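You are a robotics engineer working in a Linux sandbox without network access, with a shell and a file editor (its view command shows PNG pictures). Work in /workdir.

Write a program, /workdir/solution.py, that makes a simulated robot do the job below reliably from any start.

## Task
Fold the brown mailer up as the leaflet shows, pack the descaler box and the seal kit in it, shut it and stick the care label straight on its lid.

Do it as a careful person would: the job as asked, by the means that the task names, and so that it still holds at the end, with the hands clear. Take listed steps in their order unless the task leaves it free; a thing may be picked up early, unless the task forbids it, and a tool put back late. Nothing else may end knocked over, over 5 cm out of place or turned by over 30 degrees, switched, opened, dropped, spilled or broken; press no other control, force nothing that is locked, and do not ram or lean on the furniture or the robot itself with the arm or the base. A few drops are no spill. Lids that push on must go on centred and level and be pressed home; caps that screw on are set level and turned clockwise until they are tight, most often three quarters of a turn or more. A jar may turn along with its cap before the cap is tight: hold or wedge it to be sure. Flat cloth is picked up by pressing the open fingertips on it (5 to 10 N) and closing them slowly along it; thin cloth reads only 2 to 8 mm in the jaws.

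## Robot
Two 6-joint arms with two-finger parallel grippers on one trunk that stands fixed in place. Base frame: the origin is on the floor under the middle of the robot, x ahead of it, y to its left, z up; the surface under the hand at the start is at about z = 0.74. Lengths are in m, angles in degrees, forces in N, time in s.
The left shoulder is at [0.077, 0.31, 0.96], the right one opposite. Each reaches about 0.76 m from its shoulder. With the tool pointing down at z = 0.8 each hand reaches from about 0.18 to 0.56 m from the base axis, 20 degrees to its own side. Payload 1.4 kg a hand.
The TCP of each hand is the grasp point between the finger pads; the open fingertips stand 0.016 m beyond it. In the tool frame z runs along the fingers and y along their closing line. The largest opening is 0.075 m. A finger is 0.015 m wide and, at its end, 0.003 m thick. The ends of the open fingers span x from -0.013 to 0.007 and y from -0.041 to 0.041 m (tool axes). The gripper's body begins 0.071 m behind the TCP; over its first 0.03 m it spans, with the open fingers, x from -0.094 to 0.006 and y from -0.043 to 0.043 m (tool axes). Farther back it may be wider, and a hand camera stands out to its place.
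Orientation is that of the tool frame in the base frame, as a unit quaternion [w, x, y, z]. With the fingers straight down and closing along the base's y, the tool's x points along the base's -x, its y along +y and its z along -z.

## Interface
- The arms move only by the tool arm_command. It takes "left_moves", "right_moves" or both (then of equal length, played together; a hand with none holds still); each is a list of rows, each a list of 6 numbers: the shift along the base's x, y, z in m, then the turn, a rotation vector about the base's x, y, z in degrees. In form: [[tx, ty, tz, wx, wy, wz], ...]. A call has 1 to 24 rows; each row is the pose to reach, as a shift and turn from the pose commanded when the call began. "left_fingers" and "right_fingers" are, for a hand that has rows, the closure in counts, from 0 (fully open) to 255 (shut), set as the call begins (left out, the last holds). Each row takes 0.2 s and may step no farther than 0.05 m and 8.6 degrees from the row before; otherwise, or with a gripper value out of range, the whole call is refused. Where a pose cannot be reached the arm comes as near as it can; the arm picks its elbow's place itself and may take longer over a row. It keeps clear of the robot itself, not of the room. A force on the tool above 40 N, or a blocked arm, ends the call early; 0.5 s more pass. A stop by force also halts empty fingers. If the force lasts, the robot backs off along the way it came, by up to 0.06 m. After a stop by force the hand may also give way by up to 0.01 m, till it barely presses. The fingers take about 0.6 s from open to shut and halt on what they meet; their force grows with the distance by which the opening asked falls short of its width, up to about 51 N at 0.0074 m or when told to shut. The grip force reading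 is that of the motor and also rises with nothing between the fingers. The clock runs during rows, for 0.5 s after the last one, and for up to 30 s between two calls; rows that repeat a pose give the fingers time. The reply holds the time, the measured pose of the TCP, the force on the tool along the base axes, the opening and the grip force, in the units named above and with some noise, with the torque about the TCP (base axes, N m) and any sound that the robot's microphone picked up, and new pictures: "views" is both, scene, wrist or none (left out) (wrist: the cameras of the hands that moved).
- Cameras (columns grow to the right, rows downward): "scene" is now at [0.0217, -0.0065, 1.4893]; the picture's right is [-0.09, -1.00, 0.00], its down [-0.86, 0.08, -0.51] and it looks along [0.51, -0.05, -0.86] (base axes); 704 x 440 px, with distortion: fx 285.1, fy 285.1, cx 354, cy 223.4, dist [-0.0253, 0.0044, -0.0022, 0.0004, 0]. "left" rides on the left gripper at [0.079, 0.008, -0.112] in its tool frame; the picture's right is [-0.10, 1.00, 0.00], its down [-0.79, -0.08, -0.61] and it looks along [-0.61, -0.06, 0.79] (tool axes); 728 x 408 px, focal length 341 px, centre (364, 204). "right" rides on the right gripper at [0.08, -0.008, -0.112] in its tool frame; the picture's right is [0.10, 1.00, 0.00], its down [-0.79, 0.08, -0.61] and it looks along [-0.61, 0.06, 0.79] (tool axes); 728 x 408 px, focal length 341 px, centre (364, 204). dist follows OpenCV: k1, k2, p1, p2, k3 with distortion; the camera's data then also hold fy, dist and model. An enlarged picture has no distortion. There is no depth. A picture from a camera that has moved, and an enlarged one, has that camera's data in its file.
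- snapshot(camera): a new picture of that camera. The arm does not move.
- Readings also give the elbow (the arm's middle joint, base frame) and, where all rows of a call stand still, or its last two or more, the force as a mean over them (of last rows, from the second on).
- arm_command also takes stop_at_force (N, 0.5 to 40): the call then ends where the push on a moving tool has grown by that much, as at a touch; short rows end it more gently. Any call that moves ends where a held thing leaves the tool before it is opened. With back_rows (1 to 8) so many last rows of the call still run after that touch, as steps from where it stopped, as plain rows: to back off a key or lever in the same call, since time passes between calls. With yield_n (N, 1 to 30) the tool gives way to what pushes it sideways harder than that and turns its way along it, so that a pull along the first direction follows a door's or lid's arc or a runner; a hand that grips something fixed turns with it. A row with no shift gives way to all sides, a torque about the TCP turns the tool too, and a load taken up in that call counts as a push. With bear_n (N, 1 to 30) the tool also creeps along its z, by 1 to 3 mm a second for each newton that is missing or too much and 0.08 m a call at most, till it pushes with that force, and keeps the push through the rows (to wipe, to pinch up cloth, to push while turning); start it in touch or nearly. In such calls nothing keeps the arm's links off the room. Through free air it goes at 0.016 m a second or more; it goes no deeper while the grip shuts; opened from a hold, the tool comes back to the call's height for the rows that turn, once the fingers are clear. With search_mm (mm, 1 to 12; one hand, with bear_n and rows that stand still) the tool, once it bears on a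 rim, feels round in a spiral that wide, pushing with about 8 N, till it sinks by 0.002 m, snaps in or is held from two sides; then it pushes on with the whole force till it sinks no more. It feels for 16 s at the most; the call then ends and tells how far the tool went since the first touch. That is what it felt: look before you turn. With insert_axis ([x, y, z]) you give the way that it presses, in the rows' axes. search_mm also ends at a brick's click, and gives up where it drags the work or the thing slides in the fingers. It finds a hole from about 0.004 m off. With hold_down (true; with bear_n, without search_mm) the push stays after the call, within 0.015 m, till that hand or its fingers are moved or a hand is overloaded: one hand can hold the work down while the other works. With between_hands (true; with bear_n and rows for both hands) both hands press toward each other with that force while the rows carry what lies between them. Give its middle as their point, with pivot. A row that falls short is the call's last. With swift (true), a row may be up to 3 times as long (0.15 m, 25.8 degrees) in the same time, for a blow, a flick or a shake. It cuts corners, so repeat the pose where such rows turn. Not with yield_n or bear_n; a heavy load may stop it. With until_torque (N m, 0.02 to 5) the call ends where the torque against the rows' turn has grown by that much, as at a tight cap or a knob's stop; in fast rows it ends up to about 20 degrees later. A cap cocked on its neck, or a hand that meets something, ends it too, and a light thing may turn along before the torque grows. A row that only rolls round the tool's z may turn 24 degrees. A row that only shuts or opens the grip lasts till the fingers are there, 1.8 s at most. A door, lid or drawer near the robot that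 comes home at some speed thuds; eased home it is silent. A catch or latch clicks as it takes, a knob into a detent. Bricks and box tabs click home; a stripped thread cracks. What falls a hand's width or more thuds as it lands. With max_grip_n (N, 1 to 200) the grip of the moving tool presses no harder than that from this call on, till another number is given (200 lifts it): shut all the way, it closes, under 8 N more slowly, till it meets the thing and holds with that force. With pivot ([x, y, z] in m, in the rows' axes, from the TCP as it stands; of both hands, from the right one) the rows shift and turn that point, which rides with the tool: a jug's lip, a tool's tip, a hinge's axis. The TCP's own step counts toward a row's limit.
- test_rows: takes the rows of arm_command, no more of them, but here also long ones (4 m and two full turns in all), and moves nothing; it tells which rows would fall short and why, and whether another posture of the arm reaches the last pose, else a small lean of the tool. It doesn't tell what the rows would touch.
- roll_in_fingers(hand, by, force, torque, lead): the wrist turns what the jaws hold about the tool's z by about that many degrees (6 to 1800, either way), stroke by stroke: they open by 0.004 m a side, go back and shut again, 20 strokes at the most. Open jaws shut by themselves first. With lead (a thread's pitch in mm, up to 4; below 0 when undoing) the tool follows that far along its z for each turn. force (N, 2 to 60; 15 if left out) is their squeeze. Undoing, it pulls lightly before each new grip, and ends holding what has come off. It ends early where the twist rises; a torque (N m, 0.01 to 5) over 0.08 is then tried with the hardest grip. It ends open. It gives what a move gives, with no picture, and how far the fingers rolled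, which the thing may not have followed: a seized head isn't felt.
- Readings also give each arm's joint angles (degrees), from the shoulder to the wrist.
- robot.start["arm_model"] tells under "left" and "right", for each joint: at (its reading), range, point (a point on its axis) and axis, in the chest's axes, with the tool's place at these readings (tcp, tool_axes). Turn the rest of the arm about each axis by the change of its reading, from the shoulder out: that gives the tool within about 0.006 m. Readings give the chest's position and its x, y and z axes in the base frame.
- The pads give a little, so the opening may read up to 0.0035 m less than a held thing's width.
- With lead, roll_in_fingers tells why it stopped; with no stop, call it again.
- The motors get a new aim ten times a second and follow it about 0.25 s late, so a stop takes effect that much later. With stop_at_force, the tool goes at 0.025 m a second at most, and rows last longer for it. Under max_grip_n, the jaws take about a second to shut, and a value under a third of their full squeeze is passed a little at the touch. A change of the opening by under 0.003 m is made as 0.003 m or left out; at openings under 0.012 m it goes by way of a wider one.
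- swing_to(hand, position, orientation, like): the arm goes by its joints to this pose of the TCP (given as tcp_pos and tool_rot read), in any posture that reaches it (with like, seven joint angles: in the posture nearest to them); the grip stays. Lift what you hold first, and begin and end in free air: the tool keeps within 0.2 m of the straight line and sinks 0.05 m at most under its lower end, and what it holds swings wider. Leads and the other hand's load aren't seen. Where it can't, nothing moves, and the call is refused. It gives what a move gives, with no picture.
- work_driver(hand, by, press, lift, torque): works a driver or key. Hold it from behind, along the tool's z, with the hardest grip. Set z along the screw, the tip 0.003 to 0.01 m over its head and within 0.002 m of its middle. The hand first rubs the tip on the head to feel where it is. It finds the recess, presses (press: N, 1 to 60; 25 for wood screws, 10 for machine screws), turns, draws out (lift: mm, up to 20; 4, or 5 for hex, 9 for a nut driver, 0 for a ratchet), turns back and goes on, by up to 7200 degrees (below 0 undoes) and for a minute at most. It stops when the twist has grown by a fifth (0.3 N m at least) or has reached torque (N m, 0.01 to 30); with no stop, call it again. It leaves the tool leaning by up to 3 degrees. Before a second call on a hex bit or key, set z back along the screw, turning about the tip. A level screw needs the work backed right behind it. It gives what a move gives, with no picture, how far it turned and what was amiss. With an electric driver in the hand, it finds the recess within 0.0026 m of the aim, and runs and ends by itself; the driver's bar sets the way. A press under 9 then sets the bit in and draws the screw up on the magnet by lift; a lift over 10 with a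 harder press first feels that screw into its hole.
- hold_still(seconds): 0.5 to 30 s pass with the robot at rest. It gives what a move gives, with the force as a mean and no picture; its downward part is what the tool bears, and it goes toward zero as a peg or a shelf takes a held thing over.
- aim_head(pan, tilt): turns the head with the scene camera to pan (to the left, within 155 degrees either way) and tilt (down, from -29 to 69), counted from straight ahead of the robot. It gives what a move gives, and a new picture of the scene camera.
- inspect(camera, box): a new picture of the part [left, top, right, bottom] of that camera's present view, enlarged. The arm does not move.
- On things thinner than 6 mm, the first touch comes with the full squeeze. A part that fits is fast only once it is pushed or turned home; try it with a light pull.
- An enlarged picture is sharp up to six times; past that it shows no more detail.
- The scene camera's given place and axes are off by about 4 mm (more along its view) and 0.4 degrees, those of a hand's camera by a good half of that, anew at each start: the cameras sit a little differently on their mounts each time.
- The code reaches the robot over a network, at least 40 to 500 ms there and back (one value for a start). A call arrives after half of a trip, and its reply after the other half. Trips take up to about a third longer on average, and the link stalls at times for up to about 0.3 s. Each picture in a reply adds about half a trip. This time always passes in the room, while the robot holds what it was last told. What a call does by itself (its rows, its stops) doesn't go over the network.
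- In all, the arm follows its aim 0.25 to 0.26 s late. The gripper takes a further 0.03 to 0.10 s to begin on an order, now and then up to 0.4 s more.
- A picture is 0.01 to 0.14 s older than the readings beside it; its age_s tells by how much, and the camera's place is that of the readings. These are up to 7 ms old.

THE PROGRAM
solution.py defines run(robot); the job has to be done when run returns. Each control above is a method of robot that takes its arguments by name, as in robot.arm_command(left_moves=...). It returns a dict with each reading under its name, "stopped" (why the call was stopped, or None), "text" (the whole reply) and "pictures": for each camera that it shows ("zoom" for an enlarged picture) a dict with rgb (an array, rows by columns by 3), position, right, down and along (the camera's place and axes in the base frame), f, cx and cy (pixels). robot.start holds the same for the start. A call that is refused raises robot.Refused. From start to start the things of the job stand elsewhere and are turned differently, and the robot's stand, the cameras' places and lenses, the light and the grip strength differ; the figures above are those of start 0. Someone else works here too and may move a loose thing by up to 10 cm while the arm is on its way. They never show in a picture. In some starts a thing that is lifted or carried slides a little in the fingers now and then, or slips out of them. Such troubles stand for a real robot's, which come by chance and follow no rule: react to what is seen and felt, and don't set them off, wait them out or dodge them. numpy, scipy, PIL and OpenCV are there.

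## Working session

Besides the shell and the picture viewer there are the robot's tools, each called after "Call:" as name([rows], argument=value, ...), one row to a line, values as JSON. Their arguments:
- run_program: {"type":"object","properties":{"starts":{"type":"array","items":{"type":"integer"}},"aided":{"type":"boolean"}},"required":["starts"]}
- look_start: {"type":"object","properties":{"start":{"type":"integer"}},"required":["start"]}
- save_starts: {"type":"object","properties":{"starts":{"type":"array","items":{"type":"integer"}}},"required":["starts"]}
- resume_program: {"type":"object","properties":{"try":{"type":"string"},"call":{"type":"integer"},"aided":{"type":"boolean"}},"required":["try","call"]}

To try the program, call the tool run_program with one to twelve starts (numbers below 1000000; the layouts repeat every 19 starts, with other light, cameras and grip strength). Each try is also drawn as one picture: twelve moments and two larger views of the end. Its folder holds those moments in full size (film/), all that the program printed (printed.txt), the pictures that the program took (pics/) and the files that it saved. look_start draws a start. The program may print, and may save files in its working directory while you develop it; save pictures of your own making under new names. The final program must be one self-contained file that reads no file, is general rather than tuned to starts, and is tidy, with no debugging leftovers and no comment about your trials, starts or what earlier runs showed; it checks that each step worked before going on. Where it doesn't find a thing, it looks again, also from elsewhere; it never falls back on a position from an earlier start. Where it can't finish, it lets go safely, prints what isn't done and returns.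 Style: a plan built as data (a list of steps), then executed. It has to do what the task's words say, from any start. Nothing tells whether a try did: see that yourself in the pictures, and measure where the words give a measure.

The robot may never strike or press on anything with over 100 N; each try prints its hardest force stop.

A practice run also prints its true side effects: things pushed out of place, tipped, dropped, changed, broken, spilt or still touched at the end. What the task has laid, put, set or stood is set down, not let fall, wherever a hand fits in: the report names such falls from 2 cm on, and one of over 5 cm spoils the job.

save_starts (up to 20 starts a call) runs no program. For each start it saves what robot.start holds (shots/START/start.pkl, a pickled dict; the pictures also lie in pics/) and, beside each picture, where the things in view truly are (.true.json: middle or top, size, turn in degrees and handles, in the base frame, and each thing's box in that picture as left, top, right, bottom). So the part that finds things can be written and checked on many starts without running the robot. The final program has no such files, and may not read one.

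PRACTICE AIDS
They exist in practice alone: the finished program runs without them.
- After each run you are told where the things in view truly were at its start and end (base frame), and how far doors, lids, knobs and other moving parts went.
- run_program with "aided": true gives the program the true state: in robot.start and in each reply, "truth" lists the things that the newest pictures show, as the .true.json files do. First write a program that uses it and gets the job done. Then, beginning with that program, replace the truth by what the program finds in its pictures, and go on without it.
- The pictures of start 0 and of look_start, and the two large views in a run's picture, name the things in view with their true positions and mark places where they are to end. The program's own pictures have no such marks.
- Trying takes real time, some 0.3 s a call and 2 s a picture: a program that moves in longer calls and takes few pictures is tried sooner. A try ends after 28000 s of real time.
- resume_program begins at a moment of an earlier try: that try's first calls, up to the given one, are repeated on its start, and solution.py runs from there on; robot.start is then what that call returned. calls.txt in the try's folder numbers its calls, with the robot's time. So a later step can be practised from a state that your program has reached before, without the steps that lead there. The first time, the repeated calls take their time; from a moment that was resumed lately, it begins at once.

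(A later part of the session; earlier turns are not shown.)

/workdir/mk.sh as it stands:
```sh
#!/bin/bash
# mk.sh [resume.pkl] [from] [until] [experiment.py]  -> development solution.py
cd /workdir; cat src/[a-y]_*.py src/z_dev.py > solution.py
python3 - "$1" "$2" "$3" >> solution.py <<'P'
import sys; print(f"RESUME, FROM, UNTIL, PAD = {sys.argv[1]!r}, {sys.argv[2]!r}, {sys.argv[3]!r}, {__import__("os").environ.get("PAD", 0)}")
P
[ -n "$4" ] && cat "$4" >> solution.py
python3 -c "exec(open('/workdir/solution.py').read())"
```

Call:
resume_program(try="122_start448", call=181, aided=true)

```text
start 448: the program ran to its end; ended at 740 s after 117 calls; force stops 1, the hardest at 44 N; side effects: none; picture: runs/129_start448/film.png
truly, at the start (base frame, m): brown mailer middle [0.279, 0.106, 0.741], turned -106.0 degrees; descaler box middle [0.337, 0.342, 0.758], turned -89.0 degrees; brown mailer inside top [0.283, 0.105, 0.742], turned -106.0 degrees; seal kit middle [0.421, 0.347, 0.758], turned -84.0 degrees; care label middle [0.308, -0.315, 0.815], turned -71.0 degrees; brown mailer right outer wall middle [0.249, 0.001, 0.741], turned to -0.0 degrees (shut 90.0, open 0.0); brown mailer right wall top middle [0.241, -0.03, 0.741], turned to -0.0 degrees (shut 90.0, open 0.0); brown mailer right back ear middle [0.323, -0.008, 0.741], turned to -0.0 degrees (shut 90.0, open 0.0); brown mailer right inner wall middle [0.232, -0.059, 0.741], turned to -0.0 degrees (shut 90.0, open 0.0); brown mailer right front ear middle [0.182, 0.032, 0.741], turned to 0.0 degrees (shut 90.0, open 0.0); brown mailer left inner wall middle [0.326, 0.272, 0.741], turned to -0.0 degrees (shut 90.0, open 0.0); brown mailer back wall middle [0.352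, 0.086, 0.741], turned to -0.0 degrees (shut 90.0, open 0.0); brown mailer left wall top middle [0.318, 0.242, 0.741], turned to -0.1 degrees (shut 90.0, open 0.0); brown mailer right lid wing middle [0.397, -0.025, 0.741], turned to -0.0 degrees (shut 90.0, open 0.0); brown mailer left front ear middle [0.236, 0.221, 0.741], turned to -0.0 degrees (shut 90.0, open 0.0); brown mailer left outer wall middle [0.309, 0.212, 0.741], turned to 0.0 degrees (shut 90.0, open 0.0)
truly, at the end (base frame, m): brown mailer middle [0.331, 0.039, 0.741], turned -105.0 degrees; descaler box middle [0.337, 0.369, 0.757], turned -90.0 degrees; brown mailer inside top [0.335, 0.038, 0.742], turned -105.0 degrees; seal kit middle [0.421, 0.372, 0.757], turned -85.0 degrees; care label middle [0.308, -0.315, 0.815], turned -71.0 degrees; brown mailer right inner wall middle [0.286, -0.126, 0.748], turned to 4.9 degrees (shut 90.0, open 0.0); brown mailer left lid wing middle [0.401, 0.117, 0.844], turned to 0.1 degrees (shut 90.0, open 0.0); brown mailer right lid wing middle [0.355, -0.065, 0.844], turned to -8.2 degrees (shut 90.0, open 0.0); brown mailer left inner wall middle [0.376, 0.204, 0.748], turned to 11.3 degrees (shut 90.0, open 0.0); brown mailer right wall top middle [0.294, -0.098, 0.741], turned to 8.6 degrees (shut 90.0, open 0.0); brown mailer left wall top middle [0.368, 0.175, 0.741], turned to 2.2 degrees (shut 90.0, open 0.0); brown mailer right outer wall middle [0.302, -0.068, 0.741], turned to -0.0 degrees (shut 90.0, open 0.0); brown mailer left outer wall middle [0.36, 0.145, 0.741], turned to -0.0 degrees (shut 90.0, open 0.0); brown mailer right back ear middle [0.354, -0.069, 0.768], turned to -11.3 degrees (shut 90.0, open 0.0); brown mailer left back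 ear middle [0.405, 0.12, 0.768], turned to -11.3 degrees (shut 90.0, open 0.0); brown mailer right front ear middle [0.236, -0.037, 0.75], turned to 0.0 degrees (shut 90.0, open 0.0)
truly, parts that move: brown mailer right outer wall turns from 90 (shut) to 0 (open) degrees: -0 at the start, -0 to 6.4 on the way, -0 at the end; brown mailer right wall top turns from 90 (shut) to 0 (open) degrees: -0 at the start, -0 to 24 on the way, 8.6 at the end; brown mailer right back ear turns from 90 (shut) to 0 (open) degrees: -0 at the start, -26.2 to 0.2 on the way, -11.3 at the end; brown mailer right inner wall turns from 90 (shut) to 0 (open) degrees: -0 at the start, -0 to 17.6 on the way, 4.9 at the end; brown mailer right front ear turns from 90 (shut) to 0 (open) degrees: 0 at the start, 0 to 0 on the way, 0 at the end; brown mailer left inner wall turns from 90 (shut) to 0 (open) degrees: -0 at the start, -0.1 to 31 on the way, 11.3 at the end; brown mailer back wall turns from 90 (shut) to 0 (open) degrees: -0 at the start, -0.1 to 151.7 on the way, 89.5 at the end; brown mailer left wall top turns from 90 (shut) to 0 (open) degrees: -0.1 at the start, -0.1 to 15.6 on the way, 2.2 at the end
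  #184 [ 329.3   34.9 -106.8] e[-1.7 -4.1  0.2] s0.98 
  #187 [ 329.3   34.8 -106.8] e[-1.7 -4.2  0.2] s0.98 
  #191 [ 329.1   34.9 -106.7] e[-1.9 -4.1  0.3] s0.98 
pushed 32
pushed 39
   ! 197 stopped in row 3 (left hand): the force on the tool passed its limit at 44 N (the readings are from after the stop); the commanded pose is now the measured one
TR stopped in row 3 (left hand): the force on the tool passed its limit at 44 N (the readings are from after the stop); the commanded pose is now the measured one
  #205 [ 329.1   34.5 -106.7] e[-1.9 -3.5 -0.7] s0.97 
  goal [ 329.1   34.5 -106.7] [ 2. 62. 25.] [95. -5. 27. 16.] [93.  6. 53. 93.] 6.45 now 6.45
  #210 [ 329.2   34.6 -106.7] e[-1.8 -3.4 -0.7] s0.98 
pry up the front wall
  #214 [ 329.    34.6 -106.7] e[-2.  -3.4 -0.7] s0.98 
  #228 [ 329.5   34.3 -106.4] e[-1.5 -3.7 -0.4] s0.98 fw=16/18
pry up the right lid wing
  #241 [ 329.4   34.3 -106.2] e[-1.6 -3.7 -0.2] s0.98 rlw=3/3
  #254 [ 329.4   34.4 -106. ] e[-1.6 -3.6  0. ] s0.98 rlw=24/24
raise the lid
  #257 [ 329.5   34.5 -106. ] e[-1.5 -3.5 -0. ] s0.98 
 (eased) (eased)  #263 [ 329.4   34.3 -106. ] e[-1.6 -3.7 -0. ] s0.98 
  #273 [ 329.3   34.5 -105.5] e[-2.7 -3.5 -0.5] s0.98 bw=33/33 rlw=29/37
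fold up the back wall
  #276 [ 329.5   34.5 -105.6] e[-2.5 -3.5 -0.6] s0.98 rlw=28/37
  #279 [ 329.5   34.5 -105.5] e[-2.5 -3.5 -0.5] s0.98 rlw=28/37
  #286 [ 329.8   34.6 -105.5] e[-1.2 -3.4 -0.5] s0.97 bw=91/90 lid=0/1 rbe=-10/-11 rlw=29/28 lbe=-7/-11
straighten the right lid wing
  #295 [ 329.7   34.6 -105.4] e[-1.3 -3.4 -0.4] s0.96 bw=90/90 lid=0/-0 rlw=-8/-8
  #298 [ 329.6   34.8 -105.5] e[-1.4 -4.2 -0.5] s0.98 
MOVED


 DONE calls 298 real 508 sim 739.7 clicks 0 retries ['199 ']  before [ 1. -0.  1.] [-0. -0.  1.] after [-0.  0.  0.] [ 1. -2. -1.] end [-1.  0. -0.] [-1.  1.  2.]
```

```bash
cd /workdir; PAD=1900 ./mk.sh
```

```text
(no output)
```

Call:
run_program(starts=[600,601,602,603,604,605,606,607,608,609,610,611], aided=true)

```text
start 600: the program ran to its end; ended at 985 s after 394 calls; force stops 0; side effects: cs box is still touched; picture: runs/130_start600/film.png
truly, at the start (base frame, m): brown mailer middle [0.279, 0.106, 0.741], turned -106.0 degrees; descaler box middle [0.337, 0.342, 0.758], turned -89.0 degrees; brown mailer inside top [0.283, 0.105, 0.742], turned -106.0 degrees; seal kit middle [0.421, 0.347, 0.758], turned -84.0 degrees; care label middle [0.308, -0.315, 0.815], turned -71.0 degrees; brown mailer right outer wall middle [0.249, 0.001, 0.741], turned to -0.0 degrees (shut 90.0, open 0.0); brown mailer right wall top middle [0.241, -0.03, 0.741], turned to -0.0 degrees (shut 90.0, open 0.0); brown mailer right back ear middle [0.323, -0.008, 0.741], turned to -0.0 degrees (shut 90.0, open 0.0); care set board middle [0.379, 0.344, 0.745], turned -87.0 degrees; brown mailer right inner wall middle [0.232, -0.059, 0.741], turned to -0.0 degrees (shut 90.0, open 0.0); brown mailer left inner wall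 middle [0.326, 0.272, 0.741], turned to -0.0 degrees (shut 90.0, open 0.0); brown mailer right front ear middle [0.182, 0.032, 0.741], turned to 0.0 degrees (shut 90.0, open 0.0); brown mailer back wall middle [0.352, 0.086, 0.741], turned to -0.0 degrees (shut 90.0, open 0.0); brown mailer left wall top middle [0.318, 0.242, 0.741], turned to -0.1 degrees (shut 90.0, open 0.0); brown mailer right lid wing middle [0.397, -0.025, 0.741], turned to -0.0 degrees (shut 90.0, open 0.0); brown mailer front wall middle [0.207, 0.127, 0.741], turned to 0.0 degrees (shut 90.0, open 0.0)
truly, at the end (base frame, m): brown mailer middle [0.377, 0.053, 0.741], turned -93.0 degrees; descaler box middle [0.334, 0.371, 0.757], turned -90.0 degrees; brown mailer inside top [0.381, 0.053, 0.742], turned -93.0 degrees; seal kit middle [0.418, 0.375, 0.757], turned -85.0 degrees; care label middle [0.308, -0.315, 0.815], turned -71.0 degrees; brown mailer left outer wall middle [0.382, 0.163, 0.741], turned to 0.3 degrees (shut 90.0, open 0.0); brown mailer front wall middle [0.304, 0.056, 0.75], turned to 17.7 degrees (shut 90.0, open 0.0); brown mailer left front ear middle [0.31, 0.154, 0.749], turned to 0.0 degrees (shut 90.0, open 0.0); brown mailer back wall middle [0.452, 0.05, 0.741], turned to 0.8 degrees (shut 90.0, open 0.0); brown mailer left wall top middle [0.383, 0.194, 0.741], turned to 2.4 degrees (shut 90.0, open 0.0); brown mailer left back ear middle [0.454, 0.148, 0.741], turned to 0.3 degrees (shut 90.0, open 0.0); brown mailer right inner wall middle [0.369, -0.119, 0.746], turned to 3.4 degrees (shut 90.0, open 0.0); brown mailer left inner wall middle [0.385, 0.223, 0.749], turned to 13.2 degrees (shut 90.0, open 0.0); brown mailer right wall top middle [0.371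, -0.088, 0.741], turned to 5.1 degrees (shut 90.0, open 0.0); brown mailer right front ear middle [0.301, -0.042, 0.749], turned to -0.0 degrees (shut 90.0, open 0.0); brown mailer right outer wall middle [0.372, -0.057, 0.741], turned to 0.0 degrees (shut 90.0, open 0.0)
truly, parts that move: brown mailer right outer wall turns from 90 (shut) to 0 (open) degrees: -0 at the start, -0 to 1.6 on the way, 0 at the end; brown mailer right wall top turns from 90 (shut) to 0 (open) degrees: -0 at the start, -0 to 22.4 on the way, 5.1 at the end; brown mailer right back ear turns from 90 (shut) to 0 (open) degrees: -0 at the start, -0 to 0.2 on the way, 0.1 at the end; brown mailer right inner wall turns from 90 (shut) to 0 (open) degrees: -0 at the start, -0 to 18.3 on the way, 3.4 at the end; brown mailer left inner wall turns from 90 (shut) to 0 (open) degrees: -0 at the start, -0 to 32.9 on the way, 13.2 at the end; brown mailer right front ear turns from 90 (shut) to 0 (open) degrees: 0 at the start, 0 to 0 on the way, -0 at the end; brown mailer back wall turns from 90 (shut) to 0 (open) degrees: -0 at the start, -0.1 to 1 on the way, 0.8 at the end; brown mailer left wall top turns from 90 (shut) to 0 (open) degrees: -0.1 at the start, -0.1 to 15 on the way, 2.4 at the end
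381.1  46.5 -92.2] e[ 4.1 -6.5  0.8] s0.95 bw=0/1
MOVED
  #52 descaler box [-3. 29. -1.] near 78 in clear the board out of the way
  #52 seal kit [-3. 28. -1.] near 76 in clear the board out of the way
  #52 care set board [-3. 28. -1.] near 67 in clear the board out of the way

============================================================================================================================================================================================================================================================================================================================================================================================================================================================================================================================================================================================================================================================================================================================================================================================================================================================================================================================================================================================================================================================================================================================================================================================================================================================================================================================================================================================================================================================================================================================================================================================================================================================================================================================================================================================================================================================================================================================================================================
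 TROUBLE in [11] raise the lid: the back wall does not stay where it was folded calls 394 real 809 sim 984.4 clicks 0 retries ['308 raise the lid', '351 raise the lid'] box [377.  53. -93.] seal [-324.   24.   17.] y8 t0 desc [-315.  -60.   17.] y3 t0 care [371. -50.  75.] y22 t0 fw=18 lwt=2 liw=13 rlw=51 rwt=5 riw=3

start 601: the program ran to its end; ended at 1182 s after 493 calls; force stops 0; side effects: none; picture: runs/130_start601/film.png
truly, at the start (base frame, m): brown mailer middle [0.467, -0.096, 0.741], turned -123.0 degrees; descaler box middle [0.576, 0.266, 0.757], turned -173.0 degrees; brown mailer inside top [0.47, -0.098, 0.742], turned -123.0 degrees; seal kit middle [0.589, 0.183, 0.757], turned -168.0 degrees; care label middle [0.466, -0.467, 0.815], turned -83.0 degrees; brown mailer right front ear middle [0.352, -0.139, 0.741], turned to -0.0 degrees (shut 90.0, open 0.0); brown mailer right wall top middle [0.39, -0.215, 0.741], turned to -0.0 degrees (shut 90.0, open 0.0); brown mailer right outer wall middle [0.407, -0.188, 0.741], turned to -0.0 degrees (shut 90.0, open 0.0); brown mailer right inner wall middle [0.374, -0.24, 0.741], turned to -0.0 degrees (shut 90.0, open 0.0); brown mailer right back ear middle [0.475, -0.218, 0.741], turned to 0.0 degrees (shut 90.0, open 0.0); brown mailer front wall middle [0.404, -0.055, 0.741], turned to 0.0 degrees (shut 90.0, open 0.0); brown mailer left front ear middle [0.458, 0.026, 0.741], turned to -0.0 degrees (shut 90.0, open 0.0); brown mailer back wall middle [0.53, -0.136, 0.741], turned to -0.0 degrees (shut 90.0, open 0.0); brown mailer right lid wing middle [0.542, -0.256, 0.741], turned to 0.0 degrees (shut 90.0, open 0.0); brown mailer lid middle [0.592, -0.176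, 0.741], turned to -0.0 degrees (shut 90.0, open 0.0); brown mailer left outer wall middle [0.526, -0.003, 0.741], turned to -0.0 degrees (shut 90.0, open 0.0)
truly, at the end (base frame, m): brown mailer middle [0.426, -0.046, 0.741], turned -79.0 degrees; seal kit middle [0.424, -0.017, 0.751], turned -169.0 degrees; care label middle [0.435, -0.069, 0.799], turned -81.0 degrees; label feeder middle [0.525, -0.46, 0.777], turned -83.0 degrees; trim ring middle [0.631, 0.44, 0.758], turned -90.0 degrees; brown mailer right front ear middle [0.415, -0.128, 0.768], turned to 89.9 degrees (shut 90.0, open 0.0); trim ring middle [0.631, 0.37, 0.758], turned -90.0 degrees; brown mailer right wall top middle [0.441, -0.123, 0.799], turned to 94.8 degrees (shut 90.0, open 0.0); brown mailer right outer wall middle [0.441, -0.126, 0.77], turned to 89.6 degrees (shut 90.0, open 0.0); brown mailer right inner wall middle [0.44, -0.12, 0.77], turned to 84.4 degrees (shut 90.0, open 0.0); brown mailer right lid wing middle [0.44, -0.114, 0.776], turned to 97.7 degrees (shut 90.0, open 0.0); care set board middle [0.582, 0.224, 0.744], turned -171.0 degrees; panel dial middle [0.679, 0.44, 0.756], turned -90.0 degrees; panel dial rack middle [0.671, 0.405, 0.749], turned -90.0 degrees
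truly, parts that move: brown mailer right front ear turns from 90 (shut) to 0 (open) degrees: -0 at the start, -32.1 to 171.9 on the way, 89.9 at the end; brown mailer right wall top turns from 90 (shut) to 0 (open) degrees: -0 at the start, -0 to 102.5 on the way, 94.8 at the end; brown mailer right outer wall turns from 90 (shut) to 0 (open) degrees: -0 at the start, -0.6 to 90.5 on the way, 89.6 at the end; brown mailer right inner wall turns from 90 (shut) to 0 (open) degrees: -0 at the start, -0 to 108.7 on the way, 84.4 at the end; brown mailer right back ear turns from 90 (shut) to 0 (open) degrees: 0 at the start, -14.4 to 167.5 on the way, 90 at the end; brown mailer front wall turns from 90 (shut) to 0 (open) degrees: 0 at the start, -0.1 to 154.5 on the way, 89.3 at the end; brown mailer left front ear turns from 90 (shut) to 0 (open) degrees: -0 at the start, -32.2 to 168.3 on the way, 89.8 at the end; brown mailer back wall turns from 90 (shut) to 0 (open) degrees: -0 at the start, -0 to 147.8 on the way, 91.1 at the end
 near 92 in stick the label on the lid
  #445 descaler box [34. 45.  0.] near 64 in stick the label on the lid
  #445 seal kit [20. 44.  0.] near 63 in stick the label on the lid
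  #464 care label [-6. -1. 62.] near 45 in stick the label on the lid
  #466 care label [-32. 398. -17.] near 47 in stick the label on the lid
  #469 care label [ 11.   3. -49.] near 45 in stick the label on the lid

============================================================================================================================================================================================================================================================================================================================================================================================================================================================================================================================================================================================================================================================================================================================================================================================================================================================================================================================================================================================================================================================================================================================================================================================================================================================================================================================================================================================================================================================================================================================================================================================================================================================================================================================================================================================================================================================================================================================================================================
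 DONE calls 493 real 1055 sim 1181.9 clicks 2 retries [] box [426. -46. -79.] seal [-29.   4.  11.] y-90 t0 desc [33.  2. 11.] y-91 t0 care [24.  4. 59.] y-2 t3 rwt=95 riw=84 lwt=94 liw=85 rlw=98 llw=98

start 602: the program ran to its end; ended at 1300 s after 523 calls; force stops 0; side effects: none; picture: runs/130_start602/film.png
truly, at the start (base frame, m): brown mailer middle [0.328, -0.147, 0.741], turned -115.0 degrees; descaler box middle [0.488, 0.153, 0.757], turned 42.0 degrees; brown mailer inside top [0.331, -0.149, 0.742], turned -115.0 degrees; seal kit middle [0.429, 0.213, 0.757], turned 47.0 degrees; care label middle [0.475, -0.423, 0.815], turned -80.0 degrees; brown mailer left front ear middle [0.303, -0.027, 0.741], turned to -0.0 degrees (shut 90.0, open 0.0); brown mailer left wall top middle [0.388, -0.019, 0.741], turned to -0.0 degrees (shut 90.0, open 0.0); brown mailer left inner wall middle [0.401, 0.008, 0.741], turned to -0.0 degrees (shut 90.0, open 0.0); brown mailer left outer wall middle [0.375, -0.048, 0.741], turned to -0.0 degrees (shut 90.0, open 0.0); brown mailer front wall middle [0.26, -0.115, 0.741], turned to 0.0 degrees (shut 90.0, open 0.0); brown mailer right outer wall middle [0.281, -0.247, 0.741], turned to -0.0 degrees (shut 90.0, open 0.0); brown mailer right back ear middle [0.352, -0.267, 0.741], turned to 0.0 degrees (shut 90.0, open 0.0); brown mailer right wall top middle [0.267, -0.275, 0.741], turned to -0.0 degrees (shut 90.0, open 0.0); brown mailer right inner wall middle [0.254, -0.303, 0.741], turned to -0.0 degrees (shut 90.0, open 0.0); brown mailer back wall middle [0.396, -0.179, 0.741], turned to -0.0 degrees (shut 90.0, open 0.0); brown mailer right front ear middle [0.22, -0.205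, 0.741], turned to -0.0 degrees (shut 90.0, open 0.0)
truly, at the end (base frame, m): brown mailer middle [0.399, -0.067, 0.741], turned -79.0 degrees; seal kit middle [0.397, -0.039, 0.751], turned 10.0 degrees; care label middle [0.404, -0.09, 0.798], turned -80.0 degrees; label feeder middle [0.534, -0.413, 0.777], turned -80.0 degrees; trim ring middle [0.531, 0.39, 0.758], turned -90.0 degrees; trim ring middle [0.531, 0.32, 0.758], turned -90.0 degrees; panel dial middle [0.579, 0.39, 0.756], turned -90.0 degrees; panel dial rack middle [0.571, 0.355, 0.749], turned -90.0 degrees; brown mailer right wall top middle [0.413, -0.145, 0.799], turned to 94.3 degrees (shut 90.0, open 0.0); brown mailer right front ear middle [0.387, -0.149, 0.768], turned to 89.9 degrees (shut 90.0, open 0.0); panel dial middle [0.579, 0.32, 0.756], turned -90.0 degrees; care set board middle [0.458, 0.183, 0.744], turned 45.0 degrees; brown mailer right outer wall middle [0.414, -0.147, 0.77], turned to 89.6 degrees (shut 90.0, open 0.0); brown mailer right inner wall middle [0.413, -0.142, 0.77], turned to 85.0 degrees (shut 90.0, open 0.0); brown mailer right lid wing middle [0.412, -0.136, 0.776], turned to 97.6 degrees (shut 90.0, open 0.0); display bezel middle [0.619, 0.355, 0.753], turned -90.0 degrees
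truly, parts that move: brown mailer left front ear turns from 90 (shut) to 0 (open) degrees: -0 at the start, -38 to 169.8 on the way, 89.9 at the end; brown mailer left wall top turns from 90 (shut) to 0 (open) degrees: -0 at the start, -0 to 100.8 on the way, 94.8 at the end; brown mailer left inner wall turns from 90 (shut) to 0 (open) degrees: -0 at the start, -0 to 110.4 on the way, 84.5 at the end; brown mailer left outer wall turns from 90 (shut) to 0 (open) degrees: -0 at the start, -0.4 to 90.5 on the way, 89.6 at the end; brown mailer front wall turns from 90 (shut) to 0 (open) degrees: 0 at the start, 0 to 155.8 on the way, 89.3 at the end; brown mailer right outer wall turns from 90 (shut) to 0 (open) degrees: -0 at the start, -0.2 to 90.5 on the way, 89.6 at the end; brown mailer right back ear turns from 90 (shut) to 0 (open) degrees: 0 at the start, -27.7 to 166.1 on the way, 90 at the end; brown mailer right wall top turns from 90 (shut) to 0 (open) degrees: -0 at the start, -0 to 103.1 on the way, 94.3 at the end
.3] s0.96 tf=112/88
  label [ 2.5 -0.1  0. ] -0.4 60 0.63
  #520 [399.  -66.2 -79.3] e[ 0.   0.8 -0.3] s0.96 tf=112/88
  label [2.5 0.4 0. ] -1.1 60 0.73

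[35] take the hands awayMOVED
  #475 brown mailer [29. 20.  0.] near 96 in stick the label on the lid
  #475 descaler box [41. 21.  0.] near 62 in stick the label on the lid
  #475 seal kit [21. 21.  0.] near 67 in stick the label on the lid

============================================================================================================================================================================================================================================================================================================================================================================================================================================================================================================================================================================================================================================================================================================================================================================================================================================================================================================================================================================================================================================================================================================================================================================================================================================================================================================================================================================================================================================================================================================================================================================================================================================================================================================================================================================================================================================================================================================================================================================
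 DONE calls 523 real 1134 sim 1300.2 clicks 2 retries [] box [399. -67. -79.] seal [-28.   3.  11.] y89 t0 desc [35.  0. 11.] y86 t0 care [24.  1. 58.] y-1 t3 rwt=94 riw=85 lwt=95 liw=84 rlw=98 llw=98

start 603: the program ran to its end; ended at 1364 s after 502 calls; force stops 0; side effects: none; picture: runs/130_start603/film.png
truly, at the start (base frame, m): brown mailer middle [0.319, -0.082, 0.741], turned -91.0 degrees; descaler box middle [0.352, 0.183, 0.757], turned -109.0 degrees; brown mailer inside top [0.323, -0.082, 0.742], turned -91.0 degrees; seal kit middle [0.433, 0.159, 0.757], turned -104.0 degrees; care label middle [0.389, -0.513, 0.815], turned -55.0 degrees; brown mailer left inner wall middle [0.323, 0.09, 0.741], turned to -0.0 degrees (shut 90.0, open 0.0); brown mailer left wall top middle [0.322, 0.06, 0.741], turned to -0.0 degrees (shut 90.0, open 0.0); brown mailer left outer wall middle [0.321, 0.028, 0.741], turned to -0.0 degrees (shut 90.0, open 0.0); care set board middle [0.392, 0.171, 0.744], turned -107.0 degrees; brown mailer right wall top middle [0.316, -0.223, 0.741], turned to -0.0 degrees (shut 90.0, open 0.0); brown mailer right inner wall middle [0.316, -0.253, 0.741], turned to -0.0 degrees (shut 90.0, open 0.0); brown mailer right outer wall middle [0.317, -0.192, 0.741], turned to -0.0 degrees (shut 90.0, open 0.0); brown mailer left front ear middle [0.248, 0.018, 0.741], turned to -0.0 degrees (shut 90.0, open 0.0); brown mailer left back ear middle [0.394, 0.015, 0.741], turned to 0.0 degrees (shut 90.0, open 0.0); brown mailer right back ear middle [0.39, -0.181, 0.741], turned to 0.0 degrees (shut 90.0, open 0.0); brown mailer right front ear middle [0.244, -0.178, 0.741], turned to -0.0 degrees (shut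 90.0, open 0.0)
truly, at the end (base frame, m): brown mailer middle [0.412, -0.059, 0.741], turned -77.0 degrees; seal kit middle [0.407, -0.032, 0.751], turned 13.0 degrees; care label middle [0.419, -0.079, 0.798], turned -78.0 degrees; label feeder middle [0.438, -0.478, 0.777], turned -55.0 degrees; trim ring middle [0.481, 0.39, 0.758], turned -90.0 degrees; trim ring middle [0.481, 0.32, 0.758], turned -90.0 degrees; panel dial middle [0.529, 0.39, 0.756], turned -90.0 degrees; panel dial rack middle [0.521, 0.355, 0.749], turned -90.0 degrees; panel dial middle [0.529, 0.32, 0.756], turned -90.0 degrees; display bezel middle [0.569, 0.355, 0.753], turned -90.0 degrees; care set board middle [0.392, 0.171, 0.744], turned -107.0 degrees; brown mailer right front ear middle [0.404, -0.142, 0.768], turned to 89.9 degrees (shut 90.0, open 0.0); brown mailer right wall top middle [0.43, -0.136, 0.799], turned to 93.4 degrees (shut 90.0, open 0.0); brown mailer right outer wall middle [0.43, -0.138, 0.77], turned to 89.6 degrees (shut 90.0, open 0.0); brown mailer right inner wall middle [0.429, -0.133, 0.77], turned to 85.8 degrees (shut 90.0, open 0.0); fascia middle [0.641, 0.45, 0.76], turned -90.0 degrees
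truly, parts that move: brown mailer left inner wall turns from 90 (shut) to 0 (open) degrees: -0 at the start, -0 to 106.4 on the way, 83.5 at the end; brown mailer left wall top turns from 90 (shut) to 0 (open) degrees: -0 at the start, -0 to 101.5 on the way, 95.8 at the end; brown mailer left outer wall turns from 90 (shut) to 0 (open) degrees: -0 at the start, -0.2 to 90.6 on the way, 89.6 at the end; brown mailer right wall top turns from 90 (shut) to 0 (open) degrees: -0 at the start, -0 to 102.7 on the way, 93.4 at the end; brown mailer right inner wall turns from 90 (shut) to 0 (open) degrees: -0 at the start, -0 to 107.8 on the way, 85.8 at the end; brown mailer right outer wall turns from 90 (shut) to 0 (open) degrees: -0 at the start, -0.5 to 90.5 on the way, 89.6 at the end; brown mailer left front ear turns from 90 (shut) to 0 (open) degrees: -0 at the start, -45 to 170.9 on the way, 89.9 at the end; brown mailer left back ear turns from 90 (shut) to 0 (open) degrees: 0 at the start, -16.6 to 166.5 on the way, 90 at the end
 0.] near 130 in make room for folding the walls
  #341 brown mailer [ 8. 72.  0.] near 97 in make room for packing and shutting
  #375 descaler box [ 1. -8.  0.] near 59 in pack the seal kit
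  #454 brown mailer [15.  4.  0.] near 98 in stick the label on the lid
  #454 descaler box [21.  4.  0.] near 64 in stick the label on the lid
  #454 seal kit [10.  3.  0.] near 70 in stick the label on the lid

============================================================================================================================================================================================================================================================================================================================================================================================================================================================================================================================================================================================================================================================================================================================================================================================================================================================================================================================================================================================================================================================================================================================================================================================================================================================================================================================================================================================================================================================================================================================================================================================================================================================================================================================================================================================================================================================================================================================================================================
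 DONE calls 502 real 1162 sim 1363.6 clicks 2 retries [] box [412. -59. -77.] seal [-27.   1.  11.] y90 t0 desc [34.  1. 11.] y90 t0 care [21.  2. 58.] y-1 t3 riw=86 llw=98 lwt=96 liw=84 rlw=98

start 604: the program ran to its end; ended at 1264 s after 477 calls; force stops 0; side effects: none; picture: runs/130_start604/film.png
truly, at the start (base frame, m): brown mailer middle [0.385, -0.165, 0.741], turned -69.0 degrees; descaler box middle [0.429, 0.181, 0.757], turned -11.0 degrees; brown mailer inside top [0.389, -0.163, 0.742], turned -69.0 degrees; seal kit middle [0.441, 0.264, 0.757], turned -6.0 degrees; care label middle [0.463, -0.465, 0.815], turned -91.0 degrees; brown mailer left inner wall middle [0.324, -0.004, 0.741], turned to -0.0 degrees (shut 90.0, open 0.0); brown mailer front wall middle [0.315, -0.191, 0.741], turned to 0.0 degrees (shut 90.0, open 0.0); brown mailer right front ear middle [0.351, -0.283, 0.741], turned to -0.0 degrees (shut 90.0, open 0.0); brown mailer left wall top middle [0.335, -0.033, 0.741], turned to -0.0 degrees (shut 90.0, open 0.0); brown mailer right outer wall middle [0.424, -0.268, 0.741], turned to -0.0 degrees (shut 90.0, open 0.0); brown mailer left outer wall middle [0.346, -0.062, 0.741], turned to -0.0 degrees (shut 90.0, open 0.0); brown mailer right wall top middle [0.435, -0.297, 0.741], turned to -0.0 degrees (shut 90.0, open 0.0); brown mailer left front ear middle [0.282, -0.099, 0.741], turned to -0.0 degrees (shut 90.0, open 0.0); brown mailer right inner wall middle [0.446, -0.326, 0.741], turned to -0.0 degrees (shut 90.0, open 0.0); brown mailer left back ear middle [0.419, -0.047, 0.741], turned to 0.0 degrees (shut 90.0, open 0.0); brown mailer back wall middle [0.455, -0.138, 0.741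], turned to -0.0 degrees (shut 90.0, open 0.0)
truly, at the end (base frame, m): brown mailer middle [0.414, -0.065, 0.741], turned -78.0 degrees; seal kit middle [0.41, -0.038, 0.751], turned 12.0 degrees; care label middle [0.424, -0.088, 0.798], turned -79.0 degrees; label feeder middle [0.523, -0.467, 0.777], turned -91.0 degrees; care set board middle [0.435, 0.222, 0.744], turned -8.0 degrees; trim ring middle [0.581, 0.39, 0.758], turned -90.0 degrees; trim ring middle [0.581, 0.32, 0.758], turned -90.0 degrees; brown mailer right front ear middle [0.405, -0.147, 0.768], turned to 89.9 degrees (shut 90.0, open 0.0); brown mailer right wall top middle [0.431, -0.142, 0.799], turned to 92.8 degrees (shut 90.0, open 0.0); brown mailer right outer wall middle [0.431, -0.144, 0.77], turned to 89.6 degrees (shut 90.0, open 0.0); brown mailer right inner wall middle [0.43, -0.139, 0.771], turned to 86.5 degrees (shut 90.0, open 0.0); brown mailer right lid wing middle [0.429, -0.133, 0.776], turned to 98.2 degrees (shut 90.0, open 0.0); panel dial middle [0.629, 0.39, 0.756], turned -90.0 degrees; panel dial rack middle [0.621, 0.355, 0.749], turned -90.0 degrees; panel dial middle [0.629, 0.32, 0.756], turned -90.0 degrees; brown mailer front wall middle [0.368, -0.075, 0.77], turned to 89.3 degrees (shut 90.0, open 0.0)
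truly, parts that move: brown mailer left inner wall turns from 90 (shut) to 0 (open) degrees: -0 at the start, -0 to 109.4 on the way, 83.9 at the end; brown mailer front wall turns from 90 (shut) to 0 (open) degrees: 0 at the start, 0 to 154.6 on the way, 89.3 at the end; brown mailer right front ear turns from 90 (shut) to 0 (open) degrees: -0 at the start, -32.6 to 172 on the way, 89.9 at the end; brown mailer left wall top turns from 90 (shut) to 0 (open) degrees: -0 at the start, -0 to 99.1 on the way, 95.3 at the end; brown mailer right outer wall turns from 90 (shut) to 0 (open) degrees: -0 at the start, -0.3 to 90.5 on the way, 89.6 at the end; brown mailer left outer wall turns from 90 (shut) to 0 (open) degrees: -0 at the start, -0.6 to 90.6 on the way, 89.6 at the end; brown mailer right wall top turns from 90 (shut) to 0 (open) degrees: -0 at the start, -0 to 103.1 on the way, 92.8 at the end; brown mailer left front ear turns from 90 (shut) to 0 (open) degrees: -0 at the start, -32.7 to 168.1 on the way, 89.8 at the end
1] e[-2.2 -2.  -0.1] s0.95 tf=113/88
  label [2.7 4.  0. ] -1.2 60 0.67
  #474 [411.8 -66.8 -78.1] e[-2.2 -1.8 -0.1] s0.95 tf=113/88
  label [2.8 4.  0. ] -1.2 60 0.67

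[35] take the hands awayMOVED
  #429 brown mailer [ 7. 35.  0.] near 93 in stick the label on the lid
  #429 descaler box [16. 36.  0.] near 67 in stick the label on the lid
  #429 seal kit [-1. 35.  0.] near 67 in stick the label on the lid

============================================================================================================================================================================================================================================================================================================================================================================================================================================================================================================================================================================================================================================================================================================================================================================================================================================================================================================================================================================================================================================================================================================================================================================================================================================================================================================================================================================================================================================================================================================================================================================================================================================================================================================================================================================================================================================================================================================================================================================
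 DONE calls 477 real 1087 sim 1264.2 clicks 2 retries [] box [414. -65. -78.] seal [-27.   2.  11.] y90 t0 desc [30.  1. 11.] y90 t0 care [25.  5. 58.] y-1 t3 lwt=95 liw=84 rlw=98 llw=98

start 605: the program ran to its end; ended at 1246 s after 484 calls; force stops 0; side effects: none; picture: runs/130_start605/film.png
truly, at the start (base frame, m): brown mailer middle [0.381, -0.135, 0.741], turned -85.0 degrees; descaler box middle [0.416, 0.214, 0.757], turned -5.0 degrees; brown mailer inside top [0.385, -0.135, 0.742], turned -85.0 degrees; seal kit middle [0.419, 0.298, 0.757], turned 0.0 degrees; care label middle [0.503, -0.453, 0.815], turned -81.0 degrees; brown mailer right front ear middle [0.317, -0.239, 0.741], turned to -0.0 degrees (shut 90.0, open 0.0); brown mailer right outer wall middle [0.391, -0.244, 0.741], turned to -0.0 degrees (shut 90.0, open 0.0); brown mailer front wall middle [0.306, -0.142, 0.741], turned to 0.0 degrees (shut 90.0, open 0.0); brown mailer right wall top middle [0.393, -0.276, 0.741], turned to -0.0 degrees (shut 90.0, open 0.0); brown mailer left inner wall middle [0.365, 0.036, 0.741], turned to -0.0 degrees (shut 90.0, open 0.0); brown mailer left front ear middle [0.299, -0.044, 0.741], turned to -0.0 degrees (shut 90.0, open 0.0); brown mailer right inner wall middle [0.396, -0.306, 0.741], turned to -0.0 degrees (shut 90.0, open 0.0); brown mailer left wall top middle [0.368, 0.006, 0.741], turned to -0.0 degrees (shut 90.0, open 0.0); brown mailer left outer wall middle [0.371, -0.025, 0.741], turned to -0.0 degrees (shut 90.0, open 0.0); brown mailer right back ear middle [0.462, -0.226, 0.741], turned to 0.0 degrees (shut 90.0, open 0.0); brown mailer back wall middle [0.455, -0.128, 0.741], turned to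 -0.0 degrees (shut 90.0, open 0.0)
truly, at the end (base frame, m): brown mailer middle [0.406, -0.055, 0.741], turned -79.0 degrees; seal kit middle [0.405, -0.026, 0.751], turned 11.0 degrees; care label middle [0.415, -0.075, 0.798], turned -80.0 degrees; care set board middle [0.418, 0.256, 0.744], turned -2.0 degrees; label feeder middle [0.563, -0.444, 0.777], turned -81.0 degrees; trim ring middle [0.581, 0.44, 0.758], turned -90.0 degrees; trim ring middle [0.581, 0.37, 0.758], turned -90.0 degrees; panel dial middle [0.629, 0.44, 0.756], turned -90.0 degrees; panel dial rack middle [0.621, 0.405, 0.749], turned -90.0 degrees; brown mailer right front ear middle [0.396, -0.137, 0.768], turned to 89.9 degrees (shut 90.0, open 0.0); brown mailer right wall top middle [0.422, -0.132, 0.799], turned to 89.0 degrees (shut 90.0, open 0.0); panel dial middle [0.629, 0.37, 0.756], turned -90.0 degrees; brown mailer right outer wall middle [0.422, -0.134, 0.77], turned to 89.6 degrees (shut 90.0, open 0.0); brown mailer right inner wall middle [0.421, -0.129, 0.771], turned to 90.3 degrees (shut 90.0, open 0.0); brown mailer right lid wing middle [0.421, -0.123, 0.776], turned to 98.3 degrees (shut 90.0, open 0.0); display bezel middle [0.669, 0.405, 0.753], turned -90.0 degrees
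truly, parts that move: brown mailer right front ear turns from 90 (shut) to 0 (open) degrees: -0 at the start, -33 to 172 on the way, 89.9 at the end; brown mailer right outer wall turns from 90 (shut) to 0 (open) degrees: -0 at the start, -0.4 to 90.5 on the way, 89.6 at the end; brown mailer front wall turns from 90 (shut) to 0 (open) degrees: 0 at the start, 0 to 154.7 on the way, 89.3 at the end; brown mailer right wall top turns from 90 (shut) to 0 (open) degrees: -0 at the start, -0 to 103 on the way, 89 at the end; brown mailer left inner wall turns from 90 (shut) to 0 (open) degrees: -0 at the start, -0 to 109.9 on the way, 84.4 at the end; brown mailer left front ear turns from 90 (shut) to 0 (open) degrees: -0 at the start, -33.1 to 169.7 on the way, 89.9 at the end; brown mailer right inner wall turns from 90 (shut) to 0 (open) degrees: -0 at the start, -0 to 105.2 on the way, 90.3 at the end; brown mailer left wall top turns from 90 (shut) to 0 (open) degrees: -0 at the start, -0 to 96.8 on the way, 94.8 at the end
 [407.7 -44.4 -78.5] e[ 1.7 10.6  0.5] s0.98 llw=92/98
  label [0.2 3.8 0. ] -1.6 60 0.67

[35] take the hands awayMOVED
  #213 brown mailer [34.  5.  0.] near 134 in make room for folding the walls
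  #436 brown mailer [ 1. 23.  0.] near 94 in stick the label on the lid
  #436 descaler box [ 6. 25.  0.] near 63 in stick the label on the lid
  #436 seal kit [-5. 24.  0.] near 69 in stick the label on the lid

============================================================================================================================================================================================================================================================================================================================================================================================================================================================================================================================================================================================================================================================================================================================================================================================================================================================================================================================================================================================================================================================================================================================================================================================================================================================================================================================================================================================================================================================================================================================================================================================================================================================================================================================================================================================================================================================================================================================================================================
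 DONE calls 484 real 1076 sim 1245.5 clicks 2 retries [] box [406. -55. -79.] seal [-29.   5.  11.] y90 t0 desc [30.  2. 11.] y90 t0 care [21.  5. 58.] y-1 t3 lwt=95 liw=84 rlw=98 llw=98

start 606: the program ran to its end; ended at 1171 s after 486 calls; force stops 0; side effects: none; picture: runs/130_start606/film.png
truly, at the start (base frame, m): brown mailer middle [0.433, 0.087, 0.741], turned -122.0 degrees; descaler box middle [0.391, 0.391, 0.757], turned -149.0 degrees; brown mailer inside top [0.437, 0.085, 0.742], turned -122.0 degrees; seal kit middle [0.438, 0.321, 0.757], turned -144.0 degrees; care label middle [0.471, -0.325, 0.815], turned -95.0 degrees; brown mailer right front ear middle [0.319, 0.042, 0.741], turned to -0.0 degrees (shut 90.0, open 0.0); brown mailer right inner wall middle [0.342, -0.059, 0.741], turned to -0.0 degrees (shut 90.0, open 0.0); brown mailer right wall top middle [0.359, -0.033, 0.741], turned to -0.0 degrees (shut 90.0, open 0.0); brown mailer right outer wall middle [0.375, -0.007, 0.741], turned to -0.0 degrees (shut 90.0, open 0.0); brown mailer left front ear middle [0.423, 0.209, 0.741], turned to -0.0 degrees (shut 90.0, open 0.0); brown mailer front wall middle [0.37, 0.126, 0.741], turned to 0.0 degrees (shut 90.0, open 0.0); care set board middle [0.414, 0.356, 0.744], turned -146.0 degrees; brown mailer right back ear middle [0.444, -0.035, 0.741], turned to 0.0 degrees (shut 90.0, open 0.0); brown mailer left outer wall middle [0.492, 0.18, 0.741], turned to -0.0 degrees (shut 90.0, open 0.0); brown mailer left wall top middle [0.508, 0.207, 0.741], turned to -0.0 degrees (shut 90.0, open 0.0); brown mailer left inner wall middle [0.524, 0.233, 0.741], turned to -0.0 degrees (shut 90.0, open 0.0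)
truly, at the end (base frame, m): brown mailer middle [0.416, 0.003, 0.741], turned -83.0 degrees; seal kit middle [0.417, 0.031, 0.751], turned -174.0 degrees; care label middle [0.421, -0.02, 0.798], turned -84.0 degrees; care set board middle [0.414, 0.356, 0.744], turned -146.0 degrees; label feeder middle [0.531, -0.33, 0.777], turned -95.0 degrees; trim ring middle [0.581, 0.47, 0.758], turned -90.0 degrees; trim ring middle [0.581, 0.54, 0.758], turned -90.0 degrees; panel dial rack middle [0.621, 0.505, 0.749], turned -90.0 degrees; panel dial middle [0.629, 0.47, 0.756], turned -90.0 degrees; panel dial middle [0.629, 0.54, 0.756], turned -90.0 degrees; display bezel middle [0.669, 0.505, 0.753], turned -90.0 degrees; brown mailer left wall top middle [0.406, 0.081, 0.799], turned to 94.9 degrees (shut 90.0, open 0.0); brown mailer left front ear middle [0.38, 0.077, 0.768], turned to 89.8 degrees (shut 90.0, open 0.0); brown mailer left outer wall middle [0.406, 0.083, 0.77], turned to 89.6 degrees (shut 90.0, open 0.0); brown mailer right front ear middle [0.4, -0.078, 0.768], turned to 89.9 degrees (shut 90.0, open 0.0); brown mailer right wall top middle [0.427, -0.075, 0.799], turned to 95.1 degrees (shut 90.0, open 0.0)
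truly, parts that move: brown mailer right front ear turns from 90 (shut) to 0 (open) degrees: -0 at the start, -25.8 to 171.9 on the way, 89.9 at the end; brown mailer right inner wall turns from 90 (shut) to 0 (open) degrees: -0 at the start, -0 to 107.7 on the way, 84.1 at the end; brown mailer right wall top turns from 90 (shut) to 0 (open) degrees: -0 at the start, -0 to 102.7 on the way, 95.1 at the end; brown mailer right outer wall turns from 90 (shut) to 0 (open) degrees: -0 at the start, -0.2 to 90.5 on the way, 89.6 at the end; brown mailer left front ear turns from 90 (shut) to 0 (open) degrees: -0 at the start, -25.8 to 165.5 on the way, 89.8 at the end; brown mailer front wall turns from 90 (shut) to 0 (open) degrees: 0 at the start, 0 to 152 on the way, 89.3 at the end; brown mailer right back ear turns from 90 (shut) to 0 (open) degrees: 0 at the start, -27.6 to 167.9 on the way, 90 at the end; brown mailer left outer wall turns from 90 (shut) to 0 (open) degrees: -0 at the start, -0.2 to 90.5 on the way, 89.6 at the end
.9 -2.1  0.5] s0.95 tf=116/88
  label [3.5 0.8 0. ] -1.9 60 0.68

[35] take the hands awayMOVED
  #220 brown mailer [30.  4.  0.] near 136 in make room for folding the walls
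  #438 brown mailer [ 14. -14.   0.] near 96 in stick the label on the lid
  #438 descaler box [ 20. -13.   0.] near 65 in stick the label on the lid
  #438 seal kit [  8. -13.   0.] near 68 in stick the label on the lid

============================================================================================================================================================================================================================================================================================================================================================================================================================================================================================================================================================================================================================================================================================================================================================================================================================================================================================================================================================================================================================================================================================================================================================================================================================================================================================================================================================================================================================================================================================================================================================================================================================================================================================================================================================================================================================================================================================================================================================================
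 DONE calls 486 real 1040 sim 1170.5 clicks 2 retries [] box [416.   3. -83.] seal [-28.   4.  11.] y-91 t0 desc [33.  4. 11.] y-88 t0 care [23.  2. 58.] y-1 t3 lwt=95 liw=84 rlw=97 rwt=95 riw=84 llw=98

start 607: the program ran to its end; ended at 1285 s after 503 calls; force stops 0; side effects: none; picture: runs/130_start607/film.png
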